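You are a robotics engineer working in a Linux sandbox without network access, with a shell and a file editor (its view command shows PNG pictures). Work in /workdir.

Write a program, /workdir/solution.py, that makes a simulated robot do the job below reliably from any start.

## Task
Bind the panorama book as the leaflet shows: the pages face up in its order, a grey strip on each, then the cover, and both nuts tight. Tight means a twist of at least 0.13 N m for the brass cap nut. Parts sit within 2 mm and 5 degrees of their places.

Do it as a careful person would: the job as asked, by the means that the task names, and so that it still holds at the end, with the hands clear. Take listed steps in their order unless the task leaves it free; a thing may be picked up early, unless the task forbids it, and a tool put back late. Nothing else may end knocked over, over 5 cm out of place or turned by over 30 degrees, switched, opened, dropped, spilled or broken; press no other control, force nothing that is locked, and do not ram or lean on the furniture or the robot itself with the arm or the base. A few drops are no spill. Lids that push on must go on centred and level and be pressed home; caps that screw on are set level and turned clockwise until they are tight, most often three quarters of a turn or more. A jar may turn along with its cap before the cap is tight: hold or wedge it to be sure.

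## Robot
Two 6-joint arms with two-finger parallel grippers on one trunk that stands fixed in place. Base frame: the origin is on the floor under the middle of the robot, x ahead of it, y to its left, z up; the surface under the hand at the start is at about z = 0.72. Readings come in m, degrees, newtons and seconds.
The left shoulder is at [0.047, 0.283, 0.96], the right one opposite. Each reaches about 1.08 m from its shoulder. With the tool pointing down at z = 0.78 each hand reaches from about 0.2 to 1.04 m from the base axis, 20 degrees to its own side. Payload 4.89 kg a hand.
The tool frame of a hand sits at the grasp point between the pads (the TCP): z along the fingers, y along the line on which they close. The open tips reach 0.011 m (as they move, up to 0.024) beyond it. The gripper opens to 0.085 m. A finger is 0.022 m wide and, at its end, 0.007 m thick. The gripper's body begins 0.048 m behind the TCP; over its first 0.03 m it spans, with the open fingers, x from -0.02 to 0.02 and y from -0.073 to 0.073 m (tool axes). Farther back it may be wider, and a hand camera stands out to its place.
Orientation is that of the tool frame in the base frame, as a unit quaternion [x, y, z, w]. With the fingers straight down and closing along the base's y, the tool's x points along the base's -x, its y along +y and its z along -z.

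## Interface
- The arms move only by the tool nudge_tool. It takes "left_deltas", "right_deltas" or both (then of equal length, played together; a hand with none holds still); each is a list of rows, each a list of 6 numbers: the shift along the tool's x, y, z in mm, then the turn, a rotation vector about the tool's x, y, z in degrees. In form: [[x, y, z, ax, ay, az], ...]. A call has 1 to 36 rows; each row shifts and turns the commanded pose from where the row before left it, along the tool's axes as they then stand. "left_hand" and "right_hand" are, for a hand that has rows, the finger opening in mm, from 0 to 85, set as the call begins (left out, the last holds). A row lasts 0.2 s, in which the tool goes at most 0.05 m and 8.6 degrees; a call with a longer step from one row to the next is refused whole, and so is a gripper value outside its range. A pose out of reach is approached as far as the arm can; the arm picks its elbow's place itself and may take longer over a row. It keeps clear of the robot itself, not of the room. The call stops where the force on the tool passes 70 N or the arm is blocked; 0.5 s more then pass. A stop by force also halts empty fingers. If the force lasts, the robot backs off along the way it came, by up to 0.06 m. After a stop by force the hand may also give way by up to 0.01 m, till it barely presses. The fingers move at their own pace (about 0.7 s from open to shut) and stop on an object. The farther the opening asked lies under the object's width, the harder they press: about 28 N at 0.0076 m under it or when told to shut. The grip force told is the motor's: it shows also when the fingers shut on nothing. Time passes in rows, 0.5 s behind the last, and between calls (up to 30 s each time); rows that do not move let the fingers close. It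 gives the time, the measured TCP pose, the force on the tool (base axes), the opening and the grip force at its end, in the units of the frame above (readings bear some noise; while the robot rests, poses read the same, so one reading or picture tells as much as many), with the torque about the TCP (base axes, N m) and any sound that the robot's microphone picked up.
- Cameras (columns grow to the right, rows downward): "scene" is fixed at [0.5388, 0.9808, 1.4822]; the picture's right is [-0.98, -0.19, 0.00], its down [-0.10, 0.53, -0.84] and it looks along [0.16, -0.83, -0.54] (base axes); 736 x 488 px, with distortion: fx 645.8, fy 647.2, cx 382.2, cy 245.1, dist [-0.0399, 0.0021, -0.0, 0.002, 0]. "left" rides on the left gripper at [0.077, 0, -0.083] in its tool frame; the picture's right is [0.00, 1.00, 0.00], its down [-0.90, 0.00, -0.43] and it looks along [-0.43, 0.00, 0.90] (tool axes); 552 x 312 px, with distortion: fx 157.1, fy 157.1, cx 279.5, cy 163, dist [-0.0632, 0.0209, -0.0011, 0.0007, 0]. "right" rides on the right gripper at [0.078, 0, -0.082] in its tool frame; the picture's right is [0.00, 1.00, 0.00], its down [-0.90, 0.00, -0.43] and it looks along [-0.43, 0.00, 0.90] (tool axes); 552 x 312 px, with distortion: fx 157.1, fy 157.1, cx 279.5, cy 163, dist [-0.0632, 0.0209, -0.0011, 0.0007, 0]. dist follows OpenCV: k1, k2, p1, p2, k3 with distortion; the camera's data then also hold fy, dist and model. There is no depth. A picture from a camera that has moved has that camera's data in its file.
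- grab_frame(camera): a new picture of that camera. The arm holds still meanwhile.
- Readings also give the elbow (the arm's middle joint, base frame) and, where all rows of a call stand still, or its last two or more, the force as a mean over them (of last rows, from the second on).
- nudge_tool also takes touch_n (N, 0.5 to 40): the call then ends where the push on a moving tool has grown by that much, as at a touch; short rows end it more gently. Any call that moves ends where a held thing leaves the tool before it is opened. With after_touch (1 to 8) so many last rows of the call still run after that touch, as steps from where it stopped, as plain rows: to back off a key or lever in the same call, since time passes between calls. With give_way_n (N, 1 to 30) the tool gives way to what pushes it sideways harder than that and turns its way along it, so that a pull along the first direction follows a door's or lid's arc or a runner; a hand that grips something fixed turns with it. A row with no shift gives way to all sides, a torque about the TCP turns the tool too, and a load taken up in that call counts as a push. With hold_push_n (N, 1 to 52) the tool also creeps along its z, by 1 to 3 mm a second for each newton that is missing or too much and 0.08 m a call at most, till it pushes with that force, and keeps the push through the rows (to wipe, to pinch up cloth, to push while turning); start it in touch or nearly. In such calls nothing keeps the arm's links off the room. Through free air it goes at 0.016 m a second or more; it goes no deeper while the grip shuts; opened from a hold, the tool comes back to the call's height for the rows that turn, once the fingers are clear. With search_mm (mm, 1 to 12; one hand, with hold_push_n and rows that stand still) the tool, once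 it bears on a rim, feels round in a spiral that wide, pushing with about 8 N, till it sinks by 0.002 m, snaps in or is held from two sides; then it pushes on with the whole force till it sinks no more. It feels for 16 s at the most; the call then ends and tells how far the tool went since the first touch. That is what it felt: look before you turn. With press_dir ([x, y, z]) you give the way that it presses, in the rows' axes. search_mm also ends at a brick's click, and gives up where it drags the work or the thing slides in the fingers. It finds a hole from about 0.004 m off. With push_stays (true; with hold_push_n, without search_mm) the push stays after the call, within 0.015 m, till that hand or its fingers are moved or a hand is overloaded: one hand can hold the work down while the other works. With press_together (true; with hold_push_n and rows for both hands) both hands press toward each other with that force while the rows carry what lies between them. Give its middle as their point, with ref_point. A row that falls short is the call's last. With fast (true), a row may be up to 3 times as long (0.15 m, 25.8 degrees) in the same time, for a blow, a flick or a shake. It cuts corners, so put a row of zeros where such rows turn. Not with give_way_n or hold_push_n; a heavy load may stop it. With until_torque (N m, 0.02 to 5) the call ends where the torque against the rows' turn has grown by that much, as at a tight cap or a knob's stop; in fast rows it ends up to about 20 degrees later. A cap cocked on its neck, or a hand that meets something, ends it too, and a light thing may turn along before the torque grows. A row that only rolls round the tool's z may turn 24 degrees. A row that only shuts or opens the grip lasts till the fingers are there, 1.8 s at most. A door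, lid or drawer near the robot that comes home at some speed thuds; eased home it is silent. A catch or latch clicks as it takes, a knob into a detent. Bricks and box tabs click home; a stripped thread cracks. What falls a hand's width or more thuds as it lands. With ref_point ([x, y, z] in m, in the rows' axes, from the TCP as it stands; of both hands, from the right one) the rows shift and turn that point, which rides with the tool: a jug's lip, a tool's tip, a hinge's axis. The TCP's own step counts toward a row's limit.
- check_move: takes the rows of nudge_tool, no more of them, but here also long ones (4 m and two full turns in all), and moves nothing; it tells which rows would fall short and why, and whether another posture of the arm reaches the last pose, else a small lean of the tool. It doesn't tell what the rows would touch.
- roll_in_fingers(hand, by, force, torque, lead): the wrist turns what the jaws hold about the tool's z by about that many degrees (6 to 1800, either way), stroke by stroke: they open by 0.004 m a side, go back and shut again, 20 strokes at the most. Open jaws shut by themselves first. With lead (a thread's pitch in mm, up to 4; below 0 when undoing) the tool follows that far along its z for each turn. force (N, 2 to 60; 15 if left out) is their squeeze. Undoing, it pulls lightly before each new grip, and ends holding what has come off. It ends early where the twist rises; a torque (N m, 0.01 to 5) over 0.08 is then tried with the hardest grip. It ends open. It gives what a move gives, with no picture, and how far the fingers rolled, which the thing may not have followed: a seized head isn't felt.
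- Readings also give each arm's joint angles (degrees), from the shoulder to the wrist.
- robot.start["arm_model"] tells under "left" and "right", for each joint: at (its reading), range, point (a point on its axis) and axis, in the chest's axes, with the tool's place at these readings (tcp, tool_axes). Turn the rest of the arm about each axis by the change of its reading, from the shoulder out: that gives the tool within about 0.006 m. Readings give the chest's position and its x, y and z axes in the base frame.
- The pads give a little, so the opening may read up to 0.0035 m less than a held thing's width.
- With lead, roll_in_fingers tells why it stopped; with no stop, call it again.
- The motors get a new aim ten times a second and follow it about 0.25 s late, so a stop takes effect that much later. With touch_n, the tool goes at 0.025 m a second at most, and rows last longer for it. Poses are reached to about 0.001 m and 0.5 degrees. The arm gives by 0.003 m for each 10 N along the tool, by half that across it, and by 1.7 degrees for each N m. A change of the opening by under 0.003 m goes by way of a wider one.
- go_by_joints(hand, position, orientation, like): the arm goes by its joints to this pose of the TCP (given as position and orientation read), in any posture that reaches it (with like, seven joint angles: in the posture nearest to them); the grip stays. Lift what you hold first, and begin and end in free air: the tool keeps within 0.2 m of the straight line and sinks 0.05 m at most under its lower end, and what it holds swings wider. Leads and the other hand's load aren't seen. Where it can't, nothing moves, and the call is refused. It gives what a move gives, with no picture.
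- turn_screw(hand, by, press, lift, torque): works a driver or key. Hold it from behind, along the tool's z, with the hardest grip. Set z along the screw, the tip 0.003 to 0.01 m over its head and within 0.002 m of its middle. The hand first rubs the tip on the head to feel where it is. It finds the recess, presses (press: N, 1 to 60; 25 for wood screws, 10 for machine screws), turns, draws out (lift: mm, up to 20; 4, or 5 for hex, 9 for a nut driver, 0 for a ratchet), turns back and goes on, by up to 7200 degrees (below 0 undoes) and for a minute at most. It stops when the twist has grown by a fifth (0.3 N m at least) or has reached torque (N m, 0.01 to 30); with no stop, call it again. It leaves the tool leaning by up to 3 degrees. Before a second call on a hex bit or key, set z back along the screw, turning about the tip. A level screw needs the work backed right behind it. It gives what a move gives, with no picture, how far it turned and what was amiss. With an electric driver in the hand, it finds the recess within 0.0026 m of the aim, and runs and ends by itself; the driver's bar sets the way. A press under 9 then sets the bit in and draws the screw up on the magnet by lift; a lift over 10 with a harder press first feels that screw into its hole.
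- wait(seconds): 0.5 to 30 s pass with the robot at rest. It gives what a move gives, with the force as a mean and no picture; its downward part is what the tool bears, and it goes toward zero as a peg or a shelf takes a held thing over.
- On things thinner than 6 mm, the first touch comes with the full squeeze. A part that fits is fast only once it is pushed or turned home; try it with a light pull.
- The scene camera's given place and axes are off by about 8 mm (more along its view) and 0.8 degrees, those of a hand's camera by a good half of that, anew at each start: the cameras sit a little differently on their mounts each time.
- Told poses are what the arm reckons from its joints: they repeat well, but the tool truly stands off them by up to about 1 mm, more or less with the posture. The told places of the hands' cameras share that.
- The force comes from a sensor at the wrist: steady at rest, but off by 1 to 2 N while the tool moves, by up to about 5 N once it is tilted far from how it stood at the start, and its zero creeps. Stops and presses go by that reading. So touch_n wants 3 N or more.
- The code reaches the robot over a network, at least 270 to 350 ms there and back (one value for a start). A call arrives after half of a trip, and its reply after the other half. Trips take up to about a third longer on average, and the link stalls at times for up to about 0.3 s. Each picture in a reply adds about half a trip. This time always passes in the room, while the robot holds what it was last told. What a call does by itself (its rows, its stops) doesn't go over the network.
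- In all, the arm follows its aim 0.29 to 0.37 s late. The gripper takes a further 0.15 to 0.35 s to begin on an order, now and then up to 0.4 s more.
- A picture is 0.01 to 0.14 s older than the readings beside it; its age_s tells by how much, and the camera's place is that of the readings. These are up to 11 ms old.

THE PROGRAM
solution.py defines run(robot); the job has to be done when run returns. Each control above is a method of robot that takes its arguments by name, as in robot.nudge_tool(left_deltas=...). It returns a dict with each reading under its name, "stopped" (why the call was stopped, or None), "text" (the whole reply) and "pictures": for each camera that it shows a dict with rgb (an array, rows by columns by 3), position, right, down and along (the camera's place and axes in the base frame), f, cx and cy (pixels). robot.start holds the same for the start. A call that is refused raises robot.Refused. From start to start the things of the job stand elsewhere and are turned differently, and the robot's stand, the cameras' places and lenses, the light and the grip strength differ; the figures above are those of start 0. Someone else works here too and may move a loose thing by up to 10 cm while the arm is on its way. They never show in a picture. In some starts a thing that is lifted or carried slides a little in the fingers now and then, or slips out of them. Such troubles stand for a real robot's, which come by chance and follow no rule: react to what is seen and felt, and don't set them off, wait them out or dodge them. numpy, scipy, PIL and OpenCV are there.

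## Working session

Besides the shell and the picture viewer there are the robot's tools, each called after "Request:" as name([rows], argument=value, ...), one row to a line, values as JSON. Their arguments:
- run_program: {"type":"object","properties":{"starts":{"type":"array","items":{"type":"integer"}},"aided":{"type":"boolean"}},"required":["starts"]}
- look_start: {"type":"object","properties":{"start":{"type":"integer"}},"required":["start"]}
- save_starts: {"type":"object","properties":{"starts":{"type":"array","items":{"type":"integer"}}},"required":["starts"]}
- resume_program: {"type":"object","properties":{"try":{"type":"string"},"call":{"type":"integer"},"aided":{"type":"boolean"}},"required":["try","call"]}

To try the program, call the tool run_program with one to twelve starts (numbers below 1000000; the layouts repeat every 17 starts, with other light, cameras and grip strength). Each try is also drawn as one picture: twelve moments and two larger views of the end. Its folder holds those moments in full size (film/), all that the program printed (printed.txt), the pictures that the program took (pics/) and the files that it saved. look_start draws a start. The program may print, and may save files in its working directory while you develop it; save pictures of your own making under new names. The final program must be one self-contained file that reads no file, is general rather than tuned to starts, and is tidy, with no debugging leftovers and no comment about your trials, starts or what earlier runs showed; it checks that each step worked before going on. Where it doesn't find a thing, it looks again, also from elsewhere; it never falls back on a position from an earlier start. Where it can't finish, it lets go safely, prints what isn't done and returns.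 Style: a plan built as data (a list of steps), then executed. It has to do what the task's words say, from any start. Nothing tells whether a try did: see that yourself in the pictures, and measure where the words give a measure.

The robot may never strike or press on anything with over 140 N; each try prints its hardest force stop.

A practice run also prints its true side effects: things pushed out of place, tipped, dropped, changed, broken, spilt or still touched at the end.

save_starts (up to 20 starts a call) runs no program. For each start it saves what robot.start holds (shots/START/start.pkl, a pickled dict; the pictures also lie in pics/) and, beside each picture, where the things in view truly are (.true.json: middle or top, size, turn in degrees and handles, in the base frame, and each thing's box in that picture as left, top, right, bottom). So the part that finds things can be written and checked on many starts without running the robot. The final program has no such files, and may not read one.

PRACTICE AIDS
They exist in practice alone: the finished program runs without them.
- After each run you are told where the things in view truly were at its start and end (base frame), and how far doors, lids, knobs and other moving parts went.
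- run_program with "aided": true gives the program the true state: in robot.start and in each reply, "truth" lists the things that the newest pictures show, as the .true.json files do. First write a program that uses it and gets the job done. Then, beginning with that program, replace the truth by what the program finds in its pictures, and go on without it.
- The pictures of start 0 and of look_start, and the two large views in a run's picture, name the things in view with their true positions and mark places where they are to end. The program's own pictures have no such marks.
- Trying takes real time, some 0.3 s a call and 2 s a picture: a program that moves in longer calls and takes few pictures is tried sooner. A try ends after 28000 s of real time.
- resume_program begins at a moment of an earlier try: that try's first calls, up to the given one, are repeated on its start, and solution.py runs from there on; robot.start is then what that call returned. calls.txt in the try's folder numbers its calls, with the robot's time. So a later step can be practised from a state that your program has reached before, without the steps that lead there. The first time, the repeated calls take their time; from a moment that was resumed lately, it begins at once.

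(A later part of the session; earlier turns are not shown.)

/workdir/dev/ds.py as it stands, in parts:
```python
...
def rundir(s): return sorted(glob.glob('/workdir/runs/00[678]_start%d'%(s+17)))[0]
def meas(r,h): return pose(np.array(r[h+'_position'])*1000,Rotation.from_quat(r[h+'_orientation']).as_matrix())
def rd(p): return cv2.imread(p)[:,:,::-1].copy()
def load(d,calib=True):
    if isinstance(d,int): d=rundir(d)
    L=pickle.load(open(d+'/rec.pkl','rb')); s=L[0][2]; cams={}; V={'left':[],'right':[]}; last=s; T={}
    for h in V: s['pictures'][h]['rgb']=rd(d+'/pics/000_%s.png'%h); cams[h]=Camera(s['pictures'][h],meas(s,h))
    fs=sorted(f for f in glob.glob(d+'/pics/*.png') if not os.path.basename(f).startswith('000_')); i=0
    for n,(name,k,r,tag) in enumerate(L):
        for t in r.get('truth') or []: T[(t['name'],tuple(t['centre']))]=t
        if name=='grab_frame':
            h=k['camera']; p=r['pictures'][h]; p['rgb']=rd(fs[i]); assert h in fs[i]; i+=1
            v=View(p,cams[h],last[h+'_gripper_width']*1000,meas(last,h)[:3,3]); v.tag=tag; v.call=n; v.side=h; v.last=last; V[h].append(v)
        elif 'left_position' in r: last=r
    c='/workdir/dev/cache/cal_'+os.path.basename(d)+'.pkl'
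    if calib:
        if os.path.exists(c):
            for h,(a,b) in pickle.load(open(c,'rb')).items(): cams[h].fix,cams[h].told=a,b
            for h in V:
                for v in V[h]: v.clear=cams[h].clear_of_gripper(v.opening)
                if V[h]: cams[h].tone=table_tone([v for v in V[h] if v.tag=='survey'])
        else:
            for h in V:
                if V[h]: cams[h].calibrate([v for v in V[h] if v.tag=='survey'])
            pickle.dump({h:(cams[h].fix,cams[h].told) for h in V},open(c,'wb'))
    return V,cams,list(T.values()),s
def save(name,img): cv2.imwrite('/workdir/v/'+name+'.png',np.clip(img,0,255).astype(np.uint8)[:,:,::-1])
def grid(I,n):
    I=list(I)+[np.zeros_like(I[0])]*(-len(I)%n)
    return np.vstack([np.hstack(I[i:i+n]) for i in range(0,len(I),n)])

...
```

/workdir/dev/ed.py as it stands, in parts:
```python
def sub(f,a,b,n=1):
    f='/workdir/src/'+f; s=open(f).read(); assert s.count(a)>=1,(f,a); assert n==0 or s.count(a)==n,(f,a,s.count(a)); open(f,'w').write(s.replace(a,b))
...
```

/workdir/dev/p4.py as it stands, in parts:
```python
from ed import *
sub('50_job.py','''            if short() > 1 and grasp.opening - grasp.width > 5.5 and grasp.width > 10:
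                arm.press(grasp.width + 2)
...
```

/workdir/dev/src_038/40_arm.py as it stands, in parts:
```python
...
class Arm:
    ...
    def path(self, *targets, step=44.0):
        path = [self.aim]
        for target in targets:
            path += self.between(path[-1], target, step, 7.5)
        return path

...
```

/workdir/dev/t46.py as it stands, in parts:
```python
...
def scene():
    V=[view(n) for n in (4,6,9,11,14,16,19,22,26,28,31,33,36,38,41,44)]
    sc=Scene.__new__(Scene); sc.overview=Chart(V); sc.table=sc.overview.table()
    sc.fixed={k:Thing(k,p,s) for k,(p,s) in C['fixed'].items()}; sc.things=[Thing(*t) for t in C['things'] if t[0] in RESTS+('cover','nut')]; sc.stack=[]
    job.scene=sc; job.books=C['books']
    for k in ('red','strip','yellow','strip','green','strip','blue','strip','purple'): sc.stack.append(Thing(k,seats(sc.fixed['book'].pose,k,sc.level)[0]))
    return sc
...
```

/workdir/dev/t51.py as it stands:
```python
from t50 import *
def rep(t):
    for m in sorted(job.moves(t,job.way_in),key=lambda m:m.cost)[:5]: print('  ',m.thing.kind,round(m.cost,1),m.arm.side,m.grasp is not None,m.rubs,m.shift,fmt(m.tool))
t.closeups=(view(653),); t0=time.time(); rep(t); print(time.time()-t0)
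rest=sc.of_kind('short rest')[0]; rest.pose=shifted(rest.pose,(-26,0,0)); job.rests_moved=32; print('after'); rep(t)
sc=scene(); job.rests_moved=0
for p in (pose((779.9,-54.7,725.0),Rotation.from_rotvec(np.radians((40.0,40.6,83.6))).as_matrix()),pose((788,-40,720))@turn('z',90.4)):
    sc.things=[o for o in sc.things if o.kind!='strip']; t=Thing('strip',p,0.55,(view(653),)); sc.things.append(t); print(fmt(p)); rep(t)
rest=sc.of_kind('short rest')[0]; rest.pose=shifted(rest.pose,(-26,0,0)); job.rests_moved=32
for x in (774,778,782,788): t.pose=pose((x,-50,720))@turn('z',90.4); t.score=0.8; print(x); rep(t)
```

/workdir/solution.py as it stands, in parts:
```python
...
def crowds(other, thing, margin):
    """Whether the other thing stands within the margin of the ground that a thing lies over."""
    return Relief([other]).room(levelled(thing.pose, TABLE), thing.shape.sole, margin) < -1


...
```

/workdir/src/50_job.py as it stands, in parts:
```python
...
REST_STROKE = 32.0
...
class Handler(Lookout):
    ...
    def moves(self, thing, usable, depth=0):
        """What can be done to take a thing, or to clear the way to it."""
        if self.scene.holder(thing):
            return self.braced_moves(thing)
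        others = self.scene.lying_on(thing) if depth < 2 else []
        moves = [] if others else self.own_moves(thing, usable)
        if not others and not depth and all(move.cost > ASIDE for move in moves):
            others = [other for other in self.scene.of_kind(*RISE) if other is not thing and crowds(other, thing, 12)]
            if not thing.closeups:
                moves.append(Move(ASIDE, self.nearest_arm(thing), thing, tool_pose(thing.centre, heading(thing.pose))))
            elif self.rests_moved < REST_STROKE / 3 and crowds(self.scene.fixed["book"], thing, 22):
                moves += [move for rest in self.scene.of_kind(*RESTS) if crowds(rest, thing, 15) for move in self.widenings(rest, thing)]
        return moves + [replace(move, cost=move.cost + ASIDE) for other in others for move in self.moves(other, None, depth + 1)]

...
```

```bash
cd /workdir; grep -vE "home|held" runs/040_start108/out.txt | cut -c1-170 | head -30; cd dev; cat > /tmp/e2.py <<'E'
from ed import sub
sub('50_job.py','''            elif self.rests_moved < REST_STROKE / 3 and crowds(self.scene.fixed["book"], thing, 22):
''','''            elif thing.kind in ("strip", "nut") and self.rests_moved < REST_STROKE / 3 and crowds(self.scene.fixed["book"], thing, 22):
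''')
E
PYTHONPATH=. python3 /tmp/e2.py; python3 t51.py | head -2; cd ..; python3 dev/mk.py final; python3 /tmp/lint.py; diff dev/final_038.py solution.py; cp solution.py dev/final_041.py; cp -r src dev/src_041
```

```text
[0] == step thread strip
[0]   moves [('str', -57, 'r', 'd', 14.0)]
[4] inspect r strip [796. -58. 722.] -> [([795.8, -57.5, 721.8], 0, 0.7)]
[4]   moves [('sho', -70, 'r', 'd', 15.1), ('sho', -70, 'r', 'd', 15.2), ('sho', -70, 'r', 'd', 15.3), ('sho', -70, 'r', 'd', 15.4)]
[4] drag short rest right False (712.7 -70.6 720.0 | 0.0 0.0 -0.8) [-32.   0.  -0.] (-38.0 0.0 32.0 | 0.0 -0.0 0.0)
[11]   touch True (0.0 0.0 0.8 | -0.3 0.3 0.3)
[12]   dragged (32.1 0.1 0.5 | -0.3 0.3 0.3) [ 1.6 -0.3  0.9] None
[17] inspect r short rest [690. -70. 728.] -> [([685.4, -72.3, 728.5], 0, 1.01)]
[17]   moves [('str', -57, 'r', 'd', 13.3), ('str', -57, 'l', 'd', 13.5)]
[21] inspect r strip [796. -58. 722.] -> [([795.9, -57.8, 721.8], 0, 0.8)]
[21]   moves [('str', -57, 'r', 'd', 12.2), ('str', -57, 'l', 'd', 13.3)]
[21] drag strip right False (795.9 -57.8 720.0 | 0.0 0.0 90.1) [ -3. -56.   0.] (84.8 15.4 23.4 | -39.9 2.1 -0.0)
[26]   touch False (1.0 0.7 1.4 | 0.1 0.3 0.2)
[27]   dragged (56.6 3.0 1.0 | 0.1 0.3 0.2) [-0.9  0.4  0.1] None
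[32] inspect r strip [794. -97. 722.] -> [([795.6, -109.8, 721.8], 0, 0.78)]
[32]   moves [('str', -109, 'r', 'g', 0.6), ('str', -109, 'l', 'g', 3.9)]
[32] pick strip right (795.6 -109.8 720.0 | 0.0 0.0 91.4) 0.78 cost 1.9 w 16/26 True (-43.4 0.0 25.6 | -0.0 -8.0 0.0)
[34]   last look (-1.0 -0.2 0.0 | 0.0 0.0 0.1) 1.00 0.70
[36]   touch (1.1 -0.0 1.0 | 0.0 -0.0 -0.0) growth 0.5
[37]   press (1.1 -0.1 1.0 | 0.0 -0.0 -0.0) [-0.4  0.5  5. ] short -0.5
[38]   grip 16.0 13.2 (1.1 -0.1 0.7 | 0.0 0.1 -0.0) [0.1 0.2 3.2]
[40]     along 0
[46]   down [[-0.1, 0.2, -7.9], [-0.1, 0.2, -7.6]] [-0.4  0.7  0.8]
[47]   seated 12.9 (-0.2 -0.1 -13.2 | 0.1 -0.1 0.1) [0.4 0.2 0.8]
[53]   seat [ 1.  90.9  0.6] 0.81
[53]   seat [0.9 0.9 0.6] 0.81
[53] The book is bound.
   short rest 15.1 right False False [-32.     0.43  -0.  ] (674.7 -70.1 752.0 | 1.2 180.0 -0.0)
   short rest 15.2 right False False [-32.     0.43  -0.  ] (674.7 -70.1 752.0 | -126.4 128.1 0.0)
unused method Binder thread
unused method Binder screw
unused method Binder tighten
unused method Binder withdraw
unused run
undefined []
[]
['            print(f"Stopped: {trouble}. Not done:", "; ".join(" ".join(map(str, left.values())) for left in steps[index:]))', '    print("The book is bound.")']
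blank3 [] 2234
1256a1257,1261
> def crowds(other, thing, margin):
>     """Whether the other thing stands within the margin of the ground that a thing lies over."""
>     return Relief([other]).room(levelled(thing.pose, TABLE), thing.shape.sole, margin) < -1
> 
> 
1538c1543,1545
< RELAY, DRAG, ASIDE, RETRY = 6.0, 11.0, 14.0, 4.0
---
> RELAY, DRAG, ASIDE, WIDEN, RETRY = 6.0, 11.0, 14.0, 15.0, 4.0
> # The one stroke by which a rest may be moved; it leaves the rest well within its place.
> REST_STROKE = 32.0
1578c1585
<         self.failures = []
---
>         self.failures, self.rests_moved = [], 0.0
1590c1597
<             elif not move.thing.seen_by(move.arm.camera):
---
>             elif move.thing.kind not in RESTS and not move.thing.seen_by(move.arm.camera):
1636,1637c1643
<             others = [other for other in self.scene.of_kind(*RISE)
<                       if other is not thing and Relief([other]).room(levelled(thing.pose, TABLE), thing.shape.sole, 12) < -1]
---
>             others = [other for other in self.scene.of_kind(*RISE) if other is not thing and crowds(other, thing, 12)]
1639a1646,1647
>             elif thing.kind in ("strip", "nut") and self.rests_moved < REST_STROKE / 3 and crowds(self.scene.fixed["book"], thing, 22):
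>                 moves += [move for rest in self.scene.of_kind(*RESTS) if crowds(rest, thing, 15) for move in self.widenings(rest, thing)]
1718a1727,1742
>     def widenings(self, rest, thing):
>         """The ways to draw a rest, by its far rail, away from a part that lies in the gap between it and the book."""
>         across, relief = apply(inverse(rest.pose), thing.centre)[0], self.relief(rest)
>         stroke = -np.sign(across) * REST_STROKE * rest.pose[:3, 0]
>         end, keel = shifted(rest.pose, stroke), 0.95 * rest.shape.sole
>         if abs(across) < 70 or self.scene.inside_table(apply(end, keel)[None]).min() < 2:
>             return
>         hindrances = [other for other in self.scene.everything if other not in (rest, thing) and Relief([other]).room(end, keel, 0) < -1]
>         if all(other.kind in RISE for other in hindrances):
>             tools = shifted(shut_fingers(heading(rest.pose), np.zeros((1, 3)))[0], apply(rest.pose, (-38 * np.sign(across), 0, BOARD)))
>             for arm, tool in itertools.product(self.arms, tools):
>                 way = poses(np.linspace(0 * stroke, stroke, 8)) @ tool
>                 if relief.room(way, SHUT_FINGERS, 2).min() > 0 and arm.reaches(way[0], 6) and arm.reaches(way[-1], 6):
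>                     awkward = abs(arm.posture(tool)[1]) / 360 + 0.5 * (not thing.seen_by(arm.camera))
>                     yield Move(WIDEN + ASIDE * len(hindrances) + awkward + self.retries(tool), arm, rest, tool, shift=stroke)
> 
1720c1744
<         """Sets the shut fingers on a part or behind it, and slides it along."""
---
>         """Sets the shut fingers on a thing or behind it, and slides it along."""
1731c1755,1758
<         thing.pose = shifted(thing.pose, 0.7 * (arm.aim - start)[:3, 3] * (1, 1, 0))
---
>         stroke = (arm.aim - start)[:3, 3] * (1, 1, 0)
>         thing.pose = shifted(thing.pose, 0.7 * stroke)
>         if thing.kind in RESTS:
>             self.rests_moved += np.linalg.norm(stroke)
```

Request:
run_program(starts=[113,115,125,112,114,116], aided=false)

```text
start 113: the program ran to its end; ended at 1355 s after 616 calls; force stops 0; side effects: none; picture: runs/041_start113/film.png
truly, at the start (base frame, m): red album page middle [0.944, 0.204, 0.725], turned -1.0 degrees; spacer strip middle [0.624, 0.128, 0.739], turned 71.0 degrees; yellow album page middle [0.779, -0.26, 0.739], turned -128.0 degrees; spacer strip middle [0.935, 0.134, 0.722], turned -122.0 degrees; green album page middle [0.728, -0.023, 0.739], turned 95.0 degrees; spacer strip middle [0.677, -0.174, 0.722], turned -5.0 degrees; blue album page middle [0.941, -0.25, 0.723], turned -72.0 degrees; spacer strip middle [0.962, 0.043, 0.722], turned 91.0 degrees; purple album page middle [0.765, 0.217, 0.74], turned -100.0 degrees; spacer strip middle [0.704, -0.081, 0.739], turned -1.0 degrees; front album cover middle [0.628, -0.379, 0.739], turned 98.0 degrees; brass cap nut middle [0.803, 0.062, 0.726], turned 170.0 degrees; brass cap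 nut middle [0.805, -0.179, 0.726], turned 121.0 degrees; page rest middle [0.734, 0.203, 0.728], turned -81.0 degrees; cover rest middle [0.729, -0.307, 0.728], turned -85.0 degrees; strip rest middle [0.692, -0.051, 0.728], turned -5.0 degrees
truly, at the end (base frame, m): red album page middle [0.84, -0.05, 0.744], turned -90.0 degrees; yellow album page middle [0.84, -0.05, 0.749], turned -90.0 degrees; green album page middle [0.84, -0.05, 0.755], turned -90.0 degrees; blue album page middle [0.84, -0.05, 0.76], turned -90.0 degrees; spacer strip middle [0.86, -0.05, 0.766], turned 90.0 degrees; purple album page middle [0.84, -0.05, 0.766], turned -90.0 degrees; front album cover middle [0.84, -0.049, 0.77], turned -90.0 degrees; brass cap nut middle [0.86, -0.095, 0.778], turned -69.0 degrees; brass cap nut middle [0.86, -0.005, 0.778], turned 25.0 degrees
The book is bound.

start 115: the program ran to its end; ended at 1653 s after 672 calls; force stops 0; side effects: none; picture: runs/041_start115/film.png
truly, at the start (base frame, m): red album page middle [0.68, -0.016, 0.742], turned 60.0 degrees; spacer strip middle [0.64, 0.024, 0.737], turned 167.0 degrees; yellow album page middle [0.697, -0.165, 0.74], turned -169.0 degrees; spacer strip middle [0.631, -0.062, 0.738], turned 33.0 degrees; green album page middle [0.872, 0.093, 0.737], turned -18.0 degrees; spacer strip middle [0.92, 0.004, 0.728], turned 106.0 degrees; blue album page middle [0.871, -0.244, 0.732], turned -95.0 degrees; spacer strip middle [0.679, -0.12, 0.739], turned 3.0 degrees; purple album page middle [0.698, 0.214, 0.737], turned -149.0 degrees; spacer strip middle [0.718, -0.445, 0.73], turned -137.0 degrees; front album cover middle [0.656, -0.319, 0.737], turned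 21.0 degrees; brass cap nut middle [0.995, 0.124, 0.726], turned 89.0 degrees; brass cap nut middle [0.941, -0.113, 0.726], turned 12.0 degrees; page rest middle [0.755, 0.185, 0.728], turned -90.0 degrees; cover rest middle [0.748, -0.339, 0.728], turned -72.0 degrees; strip rest middle [0.678, -0.073, 0.728], turned 2.0 degrees
truly, at the end (base frame, m): red album page middle [0.84, -0.05, 0.744], turned -90.0 degrees; yellow album page middle [0.84, -0.051, 0.749], turned -89.0 degrees; green album page middle [0.839, -0.051, 0.755], turned -90.0 degrees; blue album page middle [0.84, -0.05, 0.76], turned -90.0 degrees; purple album page middle [0.84, -0.05, 0.766], turned -90.0 degrees; front album cover middle [0.84, -0.05, 0.77], turned -90.0 degrees; brass cap nut middle [0.86, -0.095, 0.778], turned -161.0 degrees; brass cap nut middle [0.86, -0.005, 0.778], turned -61.0 degrees; red clip cup middle [0.67, 0.56, 0.741], turned -90.0 degrees; green clip cup middle [0.67, 0.645, 0.741], turned -90.0 degrees; pen ring middle [0.67, 0.75, 0.728], turned -78.0 degrees; yellow felt pen middle [0.8, 0.576, 0.795], turned -90.0 degrees; orange felt pen middle [0.8, 0.624, 0.795], turned -90.0 degrees; red felt pen middle [0.85, 0.576, 0.795], turned -90.0 degrees; blue felt pen middle [0.85, 0.624, 0.795], turned -90.0 degrees
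The book is bound.

start 125: the program ran to its end; ended at 1692 s after 772 calls; force stops 0; side effects: none; picture: runs/041_start125/film.png
truly, at the start (base frame, m): red album page middle [0.867, 0.28, 0.734], turned -92.0 degrees; spacer strip middle [0.66, 0.144, 0.738], turned -140.0 degrees; yellow album page middle [0.733, -0.282, 0.74], turned -91.0 degrees; spacer strip middle [0.867, 0.111, 0.726], turned -14.0 degrees; green album page middle [0.693, 0.272, 0.735], turned 180.0 degrees; spacer strip middle [0.621, -0.1, 0.722], turned 91.0 degrees; blue album page middle [0.809, -0.332, 0.739], turned -90.0 degrees; spacer strip middle [0.781, -0.056, 0.728], turned 91.0 degrees; purple album page middle [0.66, 0.029, 0.739], turned 176.0 degrees; spacer strip middle [0.705, -0.147, 0.739], turned 1.0 degrees; front album cover middle [0.623, -0.264, 0.739], turned -65.0 degrees; brass cap nut middle [0.933, 0.053, 0.726], turned -52.0 degrees; brass cap nut middle [0.902, -0.003, 0.726], turned 28.0 degrees; cover rest middle [0.733, -0.282, 0.728], turned -91.0 degrees; page rest middle [0.737, 0.199, 0.728], turned -85.0 degrees; strip rest middle [0.704, -0.053, 0.728], turned 1.0 degrees
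truly, at the end (base frame, m): red album page middle [0.784, -0.074, 0.738], turned -94.0 degrees; yellow album page middle [0.781, -0.074, 0.743], turned -95.0 degrees; green album page middle [0.779, -0.074, 0.748], turned -95.0 degrees; blue album page middle [0.777, -0.075, 0.753], turned -95.0 degrees; spacer strip middle [0.797, -0.073, 0.722], turned 89.0 degrees; purple album page middle [0.774, -0.074, 0.758], turned -95.0 degrees; front album cover middle [0.623, -0.264, 0.739], turned -65.0 degrees; brass cap nut middle [0.933, 0.053, 0.726], turned -52.0 degrees; brass cap nut middle [0.902, -0.003, 0.726], turned 28.0 degrees
Stopped: found no strip part that can be taken. Not done: thread strip; thread cover; screw 0; screw 1; tighten 1; tighten 0; tighten 1; withdraw

start 112: the program ran to its end; ended at 1832 s after 839 calls; force stops 0; side effects: none; picture: runs/041_start112/film.png
truly, at the start (base frame, m): red album page middle [0.94, 0.088, 0.723], turned 78.0 degrees; spacer strip middle [0.802, 0.194, 0.739], turned 46.0 degrees; yellow album page middle [0.942, -0.256, 0.723], turned -76.0 degrees; spacer strip middle [0.685, -0.114, 0.735], turned 26.0 degrees; green album page middle [0.651, 0.031, 0.739], turned 133.0 degrees; spacer strip middle [0.698, -0.05, 0.739], turned 0.0 degrees; blue album page middle [0.797, -0.278, 0.738], turned 34.0 degrees; spacer strip middle [0.652, -0.099, 0.738], turned -162.0 degrees; purple album page middle [0.668, 0.223, 0.737], turned -137.0 degrees; spacer strip middle [0.752, -0.237, 0.741], turned -48.0 degrees; front album cover middle [0.647, -0.297, 0.739], turned 90.0 degrees; brass cap nut middle [0.801, -0.147, 0.726], turned -162.0 degrees; brass cap nut middle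 [0.942, -0.083, 0.726], turned 110.0 degrees; cover rest middle [0.757, -0.302, 0.728], turned -91.0 degrees; page rest middle [0.726, 0.202, 0.728], turned -93.0 degrees; strip rest middle [0.698, -0.05, 0.728], turned 0.0 degrees
truly, at the end (base frame, m): red album page middle [0.841, -0.05, 0.744], turned -90.0 degrees; yellow album page middle [0.84, -0.05, 0.749], turned -90.0 degrees; green album page middle [0.84, -0.049, 0.755], turned -90.0 degrees; blue album page middle [0.84, -0.05, 0.76], turned -90.0 degrees; purple album page middle [0.841, -0.05, 0.766], turned -90.0 degrees; front album cover middle [0.841, -0.05, 0.77], turned -90.0 degrees; brass cap nut middle [0.86, -0.005, 0.778], turned -141.0 degrees; brass cap nut middle [0.803, -0.086, 0.726], turned -109.0 degrees; red clip cup middle [0.67, 0.56, 0.741], turned -90.0 degrees; green clip cup middle [0.67, 0.645, 0.741], turned -90.0 degrees; pen ring middle [0.67, 0.75, 0.728], turned -78.0 degrees; orange felt pen middle [0.8, 0.624, 0.795], turned -90.0 degrees; yellow felt pen middle [0.8, 0.576, 0.795], turned -90.0 degrees; blue felt pen middle [0.85, 0.624, 0.795], turned -90.0 degrees; red felt pen middle [0.85, 0.576, 0.795], turned -90.0 degrees; pen block middle [0.85, 0.6, 0.738], turned -90.0 degrees
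Stopped: found no nut part that can be taken. Not done: screw 1; tighten 1; tighten 0; tighten 1; withdraw

start 114: the program ran to its end; ended at 1322 s after 593 calls; force stops 0; side effects: none; picture: runs/041_start114/film.png
truly, at the start (base frame, m): red album page middle [0.915, 0.129, 0.727], turned 97.0 degrees; spacer strip middle [0.928, -0.058, 0.728], turned -88.0 degrees; yellow album page middle [0.677, -0.367, 0.737], turned -2.0 degrees; spacer strip middle [0.607, 0.134, 0.722], turned 73.0 degrees; green album page middle [0.664, 0.076, 0.74], turned -106.0 degrees; spacer strip middle [0.6, -0.211, 0.722], turned -81.0 degrees; blue album page middle [0.875, -0.254, 0.739], turned -39.0 degrees; spacer strip middle [0.728, -0.193, 0.735], turned 135.0 degrees; purple album page middle [0.692, 0.266, 0.734], turned 58.0 degrees; spacer strip middle [0.727, -0.087, 0.737], turned 176.0 degrees; front album cover middle [0.65, -0.24, 0.739], turned -76.0 degrees; brass cap nut middle [0.93, 0.018, 0.726], turned 10.0 degrees; brass cap nut middle [0.92, -0.228, 0.726], turned -171.0 degrees; page rest middle [0.76, 0.168, 0.728], turned -92.0 degrees; cover rest middle [0.746, -0.302, 0.728], turned -92.0 degrees; red clip cup middle [0.67, 0.56, 0.741], turned -90.0 degrees
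truly, at the end (base frame, m): red album page middle [0.84, -0.049, 0.744], turned -90.0 degrees; yellow album page middle [0.84, -0.05, 0.749], turned -89.0 degrees; green album page middle [0.84, -0.049, 0.755], turned -90.0 degrees; blue album page middle [0.84, -0.05, 0.76], turned -90.0 degrees; purple album page middle [0.84, -0.05, 0.766], turned -90.0 degrees; front album cover middle [0.84, -0.049, 0.77], turned -90.0 degrees; brass cap nut middle [0.86, -0.095, 0.778], turned 146.0 degrees; brass cap nut middle [0.86, -0.005, 0.778], turned 104.0 degrees; red clip cup middle [0.67, 0.56, 0.741], turned -90.0 degrees; green clip cup middle [0.67, 0.645, 0.741], turned -90.0 degrees; pen ring middle [0.67, 0.75, 0.728], turned -78.0 degrees; orange felt pen middle [0.8, 0.624, 0.795], turned -90.0 degrees; yellow felt pen middle [0.8, 0.576, 0.795], turned -90.0 degrees; blue felt pen middle [0.85, 0.624, 0.795], turned -90.0 degrees; red felt pen middle [0.85, 0.576, 0.795], turned -90.0 degrees; pen block middle [0.85, 0.6, 0.738], turned -90.0 degrees
The book is bound.

start 116: the program ran to its end; ended at 1247 s after 559 calls; force stops 0; side effects: none; picture: runs/041_start116/film.png
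truly, at the start (base frame, m): red album page middle [0.736, 0.235, 0.734], turned 176.0 degrees; spacer strip middle [0.549, 0.218, 0.722], turned 90.0 degrees; yellow album page middle [0.716, -0.261, 0.74], turned -90.0 degrees; spacer strip middle [0.674, 0.278, 0.736], turned -162.0 degrees; green album page middle [0.696, 0.043, 0.739], turned 71.0 degrees; spacer strip middle [0.695, -0.126, 0.727], turned 169.0 degrees; blue album page middle [0.882, -0.259, 0.732], turned 113.0 degrees; spacer strip middle [0.628, 0.19, 0.738], turned -144.0 degrees; purple album page middle [0.873, 0.169, 0.723], turned 85.0 degrees; spacer strip middle [0.6, -0.129, 0.728], turned 57.0 degrees; front album cover middle [0.628, -0.261, 0.739], turned -90.0 degrees; brass cap nut middle [0.851, 0.033, 0.726], turned 172.0 degrees; brass cap nut middle [0.83, -0.13, 0.726], turned -20.0 degrees; page rest middle [0.705, 0.235, 0.728], turned -90.0 degrees; cover rest middle [0.716, -0.261, 0.728], turned -90.0 degrees; red clip cup middle [0.62, 0.61, 0.741], turned -90.0 degrees
truly, at the end (base frame, m): red album page middle [0.789, 0.0, 0.744], turned -90.0 degrees; yellow album page middle [0.79, 0.0, 0.749], turned -90.0 degrees; spacer strip middle [0.809, 0.0, 0.756], turned 90.0 degrees; green album page middle [0.789, 0.001, 0.755], turned -90.0 degrees; spacer strip middle [0.809, 0.0, 0.766], turned -90.0 degrees; blue album page middle [0.789, 0.0, 0.76], turned -90.0 degrees; spacer strip middle [0.81, 0.0, 0.761], turned 90.0 degrees; purple album page middle [0.789, 0.0, 0.766], turned -90.0 degrees; spacer strip middle [0.81, 0.0, 0.75], turned 90.0 degrees; front album cover middle [0.79, 0.001, 0.77], turned -90.0 degrees; brass cap nut middle [0.81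, -0.045, 0.778], turned 22.0 degrees; brass cap nut middle [0.81, 0.045, 0.778], turned -113.0 degrees; red clip cup middle [0.62, 0.61, 0.741], turned -90.0 degrees; green clip cup middle [0.62, 0.695, 0.741], turned -90.0 degrees; yellow felt pen middle [0.75, 0.626, 0.795], turned -90.0 degrees; orange felt pen middle [0.75, 0.674, 0.795], turned -90.0 degrees
The book is bound.
```

```bash
cd /workdir/dev; python3 - <<'E'
from ds import *
import json
for s,lo in ((125,520),(112,560)):
    d='/workdir/runs/041_start%d/'%s
    C=[l.split() for l in open(d+'calls.txt')]; G=[c for c in C if c[3]=='grab_frame']
    fs=sorted((f for f in glob.glob(d+'pics/*.png') if not os.path.basename(f).startswith('000')),key=lambda f:int(os.path.basename(f).split('_')[0]))
    print(s,len(G),len(fs)); out=[]
    for f,g in zip(fs,G):
        j=json.load(open(f[:-4]+'.json'))
        if int(g[0])>(430 if s==125 else 480) and j['position'][2]<0.945: out.append('%s/c%s/t%d%s'%(os.path.basename(f)[:-4].replace('ight','').replace('eft',''),g[0],float(g[1]),str([round(1000*x) for x in j['position']]).replace(' ','')))
    print(' '.join(out))
E
```

```text
125 303 303
483_l/c433/t994[864,5,926] 485_l/c435/t997[864,-105,926] 489_r/c438/t1010[723,-81,891] 491_r/c440/t1013[833,-80,891] 493_r/c442/t1021[589,-53,861] 495_r/c444/t1023[589,-54,848] 500_r/c449/t1035[655,3,890] 502_r/c451/t1038[656,-107,889] 504_r/c453/t1045[722,-80,883] 506_r/c455/t1048[833,-79,884] 508_r/c457/t1052[777,-83,864] 517_r/c465/t1067[833,-79,880] 519_r/c467/t1069[723,-80,882] 521_r/c469/t1074[777,-132,851] 522_r/c470/t1075[777,-132,851] 524_r/c472/t1077[777,-132,846] 526_r/c474/t1079[778,-132,845] 528_r/c476/t1081[778,-132,845] 535_r/c483/t1093[832,-79,881] 537_r/c485/t1096[722,-80,882] 539_r/c487/t1101[778,-147,852]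 540_r/c488/t1101[778,-147,852] 542_r/c490/t1103[778,-147,845] 549_r/c497/t1115[832,-79,881] 551_r/c499/t1118[723,-80,882] 554_r/c501/t1123[778,-116,852] 562_r/c509/t1137[832,-79,882] 564_r/c511/t1139[722,-80,882] 566_r/c513/t1145[777,-67,862] 574_r/c521/t1162[751,0,881] 576_r/c523/t1164[753,-110,881] 578_r/c525/t1170[702,-136,852] 580_r/c527/t1171[701,-136,840] 585_r/c532/t1182[754,-95,883] 588_r/c534/t1185[753,16,884] 590_r/c536/t1192[777,-21,853] 592_r/c538/t1194[778,-20,839] 597_r/c543/t1206[835,-85,883] 599_r/c545/t1208[724,-86,883] 601_r/c547/t1215[780,-225,853] 603_r/c549/t1217[780,-224,839] 608_r/c554/t1229[834,-63,883] 610_r/c556/t1231[724,-63,883] 612_r/c558/t1240[853,45,853] 614_r/c560/t1242[854,45,840] 620_r/c565/t1254[803,4,883] 622_r/c567/t1257[804,-106,883] 624_r/c569/t1265[779,-161,854] 625_r/c570/t1266[779,-161,854] 627_r/c572/t1268[779,-160,846] 629_r/c574/t1269[778,-161,846] 636_r/c581/t1283[833,-78,881] 638_r/c583/t1285[723,-78,882] 640_r/c585/t1293[855,28,852] 642_r/c587/t1295[854,27,839] 647_r/c592/t1307[803,-14,883] 649_r/c594/t1309[804,-124,883] 652_r/c596/t1317[779,-237,853] 654_r/c598/t1319[779,-237,839] 659_r/c603/t1331[834,-77,882] 661_r/c605/t1333[725,-77,883] 663_r/c607/t1340[779,-189,842] 664_r/c608/t1340[779,-189,842] 666_r/c610/t1342[779,-188,836] 668_r/c612/t1344[780,-188,835] 670_r/c614/t1346[779,-187,836] 677_r/c621/t1360[833,-73,881] 679_r/c623/t1363[724,-74,882] 681_r/c625/t1369[778,-37,852] 683_r/c627/t1371[779,-38,839] 688_r/c632/t1382[834,-94,884] 690_r/c634/t1384[725,-95,883] 693_r/c636/t1391[780,-235,853] 695_r/c638/t1393[780,-237,839] 700_r/c643/t1404[836,-75,884] 702_r/c645/t1407[725,-74,883] 704_r/c647/t1413[779,-209,852] 706_r/c649/t1415[779,-210,840] 708_r/c651/t1417[780,-210,839] 713_r/c656/t1428[836,-55,883] 715_r/c658/t1431[726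,-55,883] 717_r/c660/t1437[781,-9,853] 719_r/c662/t1439[781,-9,840] 724_r/c667/t1450[724,-74,883] 726_r/c669/t1453[834,-75,883] 728_r/c671/t1461[858,40,852] 730_r/c673/t1463[857,40,840] 736_r/c678/t1475[806,-13,883] 738_r/c680/t1478[805,-124,883] 742_r/c684/t1499[857,15,851] 744_r/c686/t1501[857,15,840] 749_r/c691/t1512[805,-25,880] 751_r/c693/t1514[806,-135,882] 788_r/c729/t1596[864,-104,928] 790_r/c731/t1599[864,6,928] 828_r/c768/t1680[784,-25,926] 830_r/c770/t1683[894,-25,927]
112 324 324
535_r/c481/t1068[891,-40,889] 537_r/c483/t1071[987,-95,892] 539_r/c485/t1079[896,-167,844] 545_r/c491/t1090[897,-163,845] 547_r/c493/t1097[904,-14,835] 553_r/c499/t1110[854,-60,884] 555_r/c501/t1113[854,-170,878] 558_r/c503/t1117[829,-111,856] 564_r/c509/t1128[827,-111,856] 566_r/c511/t1135[935,-105,900] 568_r/c513/t1137[937,-104,894] 570_r/c515/t1139[937,-105,894] 575_r/c520/t1153[695,-60,905] 577_r/c522/t1156[759,-151,905] 579_r/c524/t1160[778,-141,888] 581_r/c526/t1163[778,-32,887] 619_r/c562/t1240[778,-141,890] 621_r/c564/t1243[778,-32,890] 659_r/c601/t1324[780,-141,889] 661_r/c603/t1327[778,-32,890] 699_r/c640/t1407[780,-142,890] 701_r/c642/t1410[777,-33,890] 739_r/c679/t1489[780,-143,889] 741_r/c681/t1492[777,-32,889] 779_r/c718/t1573[781,-143,890] 781_r/c720/t1576[776,-33,890] 819_r/c757/t1656[781,-142,888] 821_r/c759/t1658[775,-32,889] 859_r/c796/t1737[783,-143,889] 861_r/c798/t1740[777,-33,889] 899_r/c835/t1821[782,-143,889] 901_r/c837/t1824[775,-33,889]
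```

View /workdir/runs/041_start125/film.png

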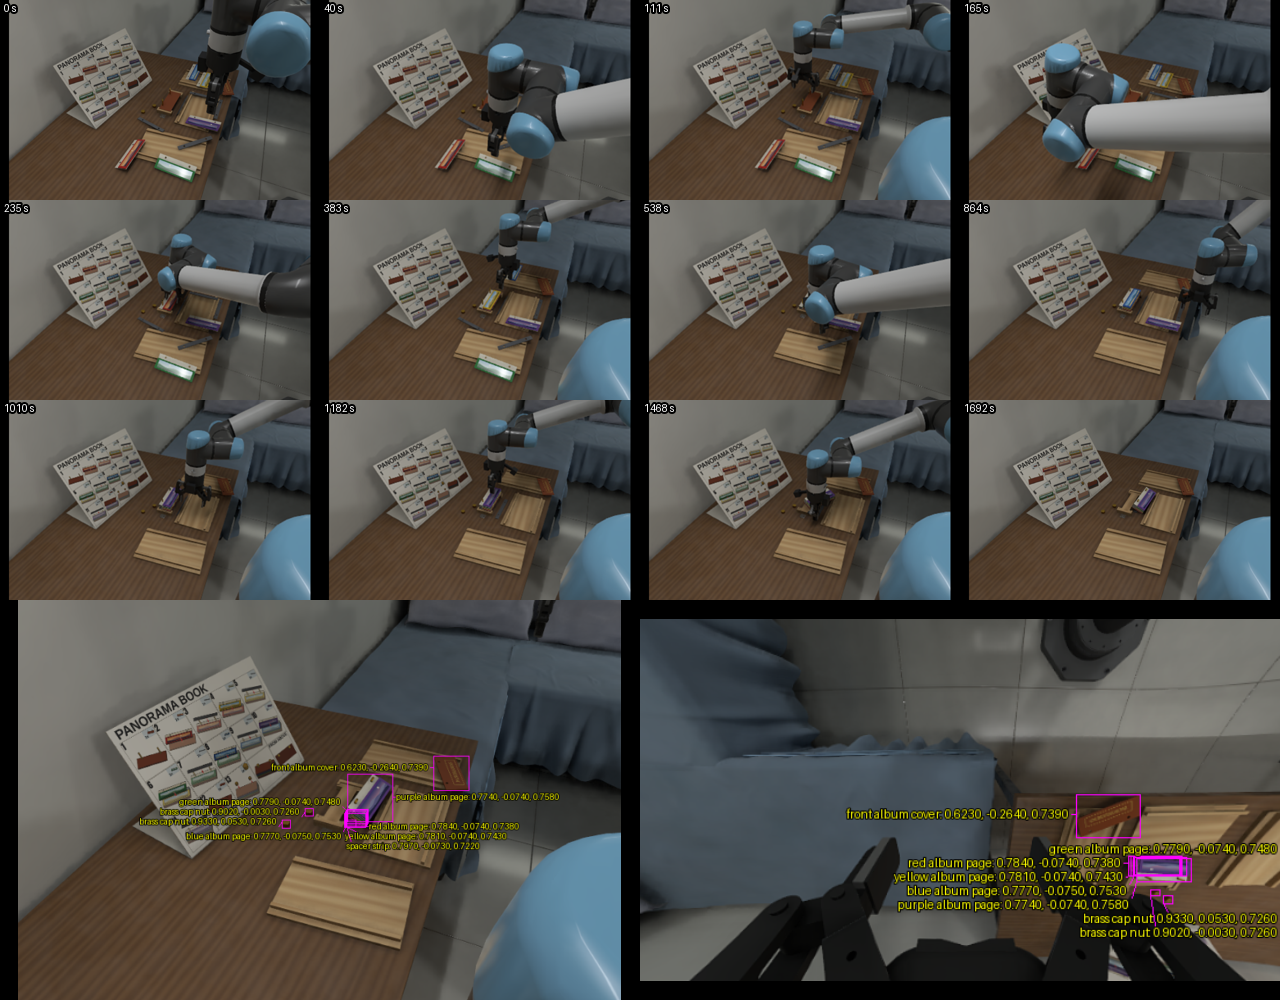

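View /workdir/runs/041_start112/film.png

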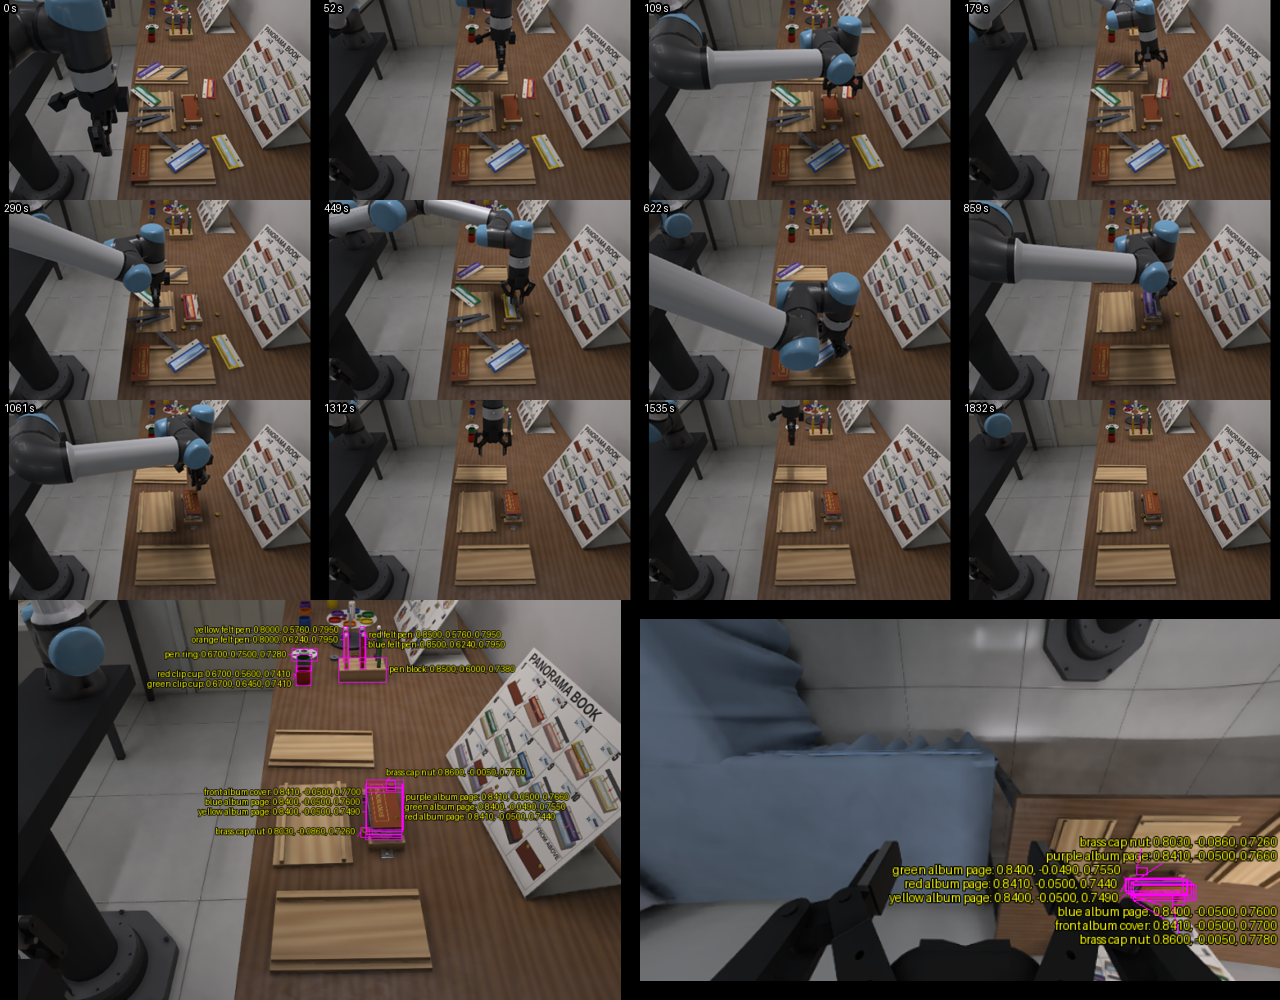

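```bash
cd /workdir/dev; python3 - <<'E'
from ds import *
def im(s,n,crop=(150,420,20,280),k=1.2):
    f=glob.glob('/workdir/runs/041_start%d/pics/%03d_*.png'%(s,n))[0]; i=cv2.resize(rd(f)[crop[2]:crop[3],crop[0]:crop[1]],None,fx=k,fy=k,interpolation=cv2.INTER_CUBIC)
    i=(255*(i/255.)**0.7).astype(np.uint8); cv2.putText(i,str(n),(4,18),0,0.6,(0,255,255),2); return i
save('a',grid([im(125,n) for n in (491,506,508,517,528,562,566,574,580,585,592,597,603,610,614,620,679,690,702,715,726,730,736,749)],4))
save('b',grid([im(112,n,(110,450,0,280),1.9) for n in (570,575,579,581)],2))
E
```

```text
(no output)
```

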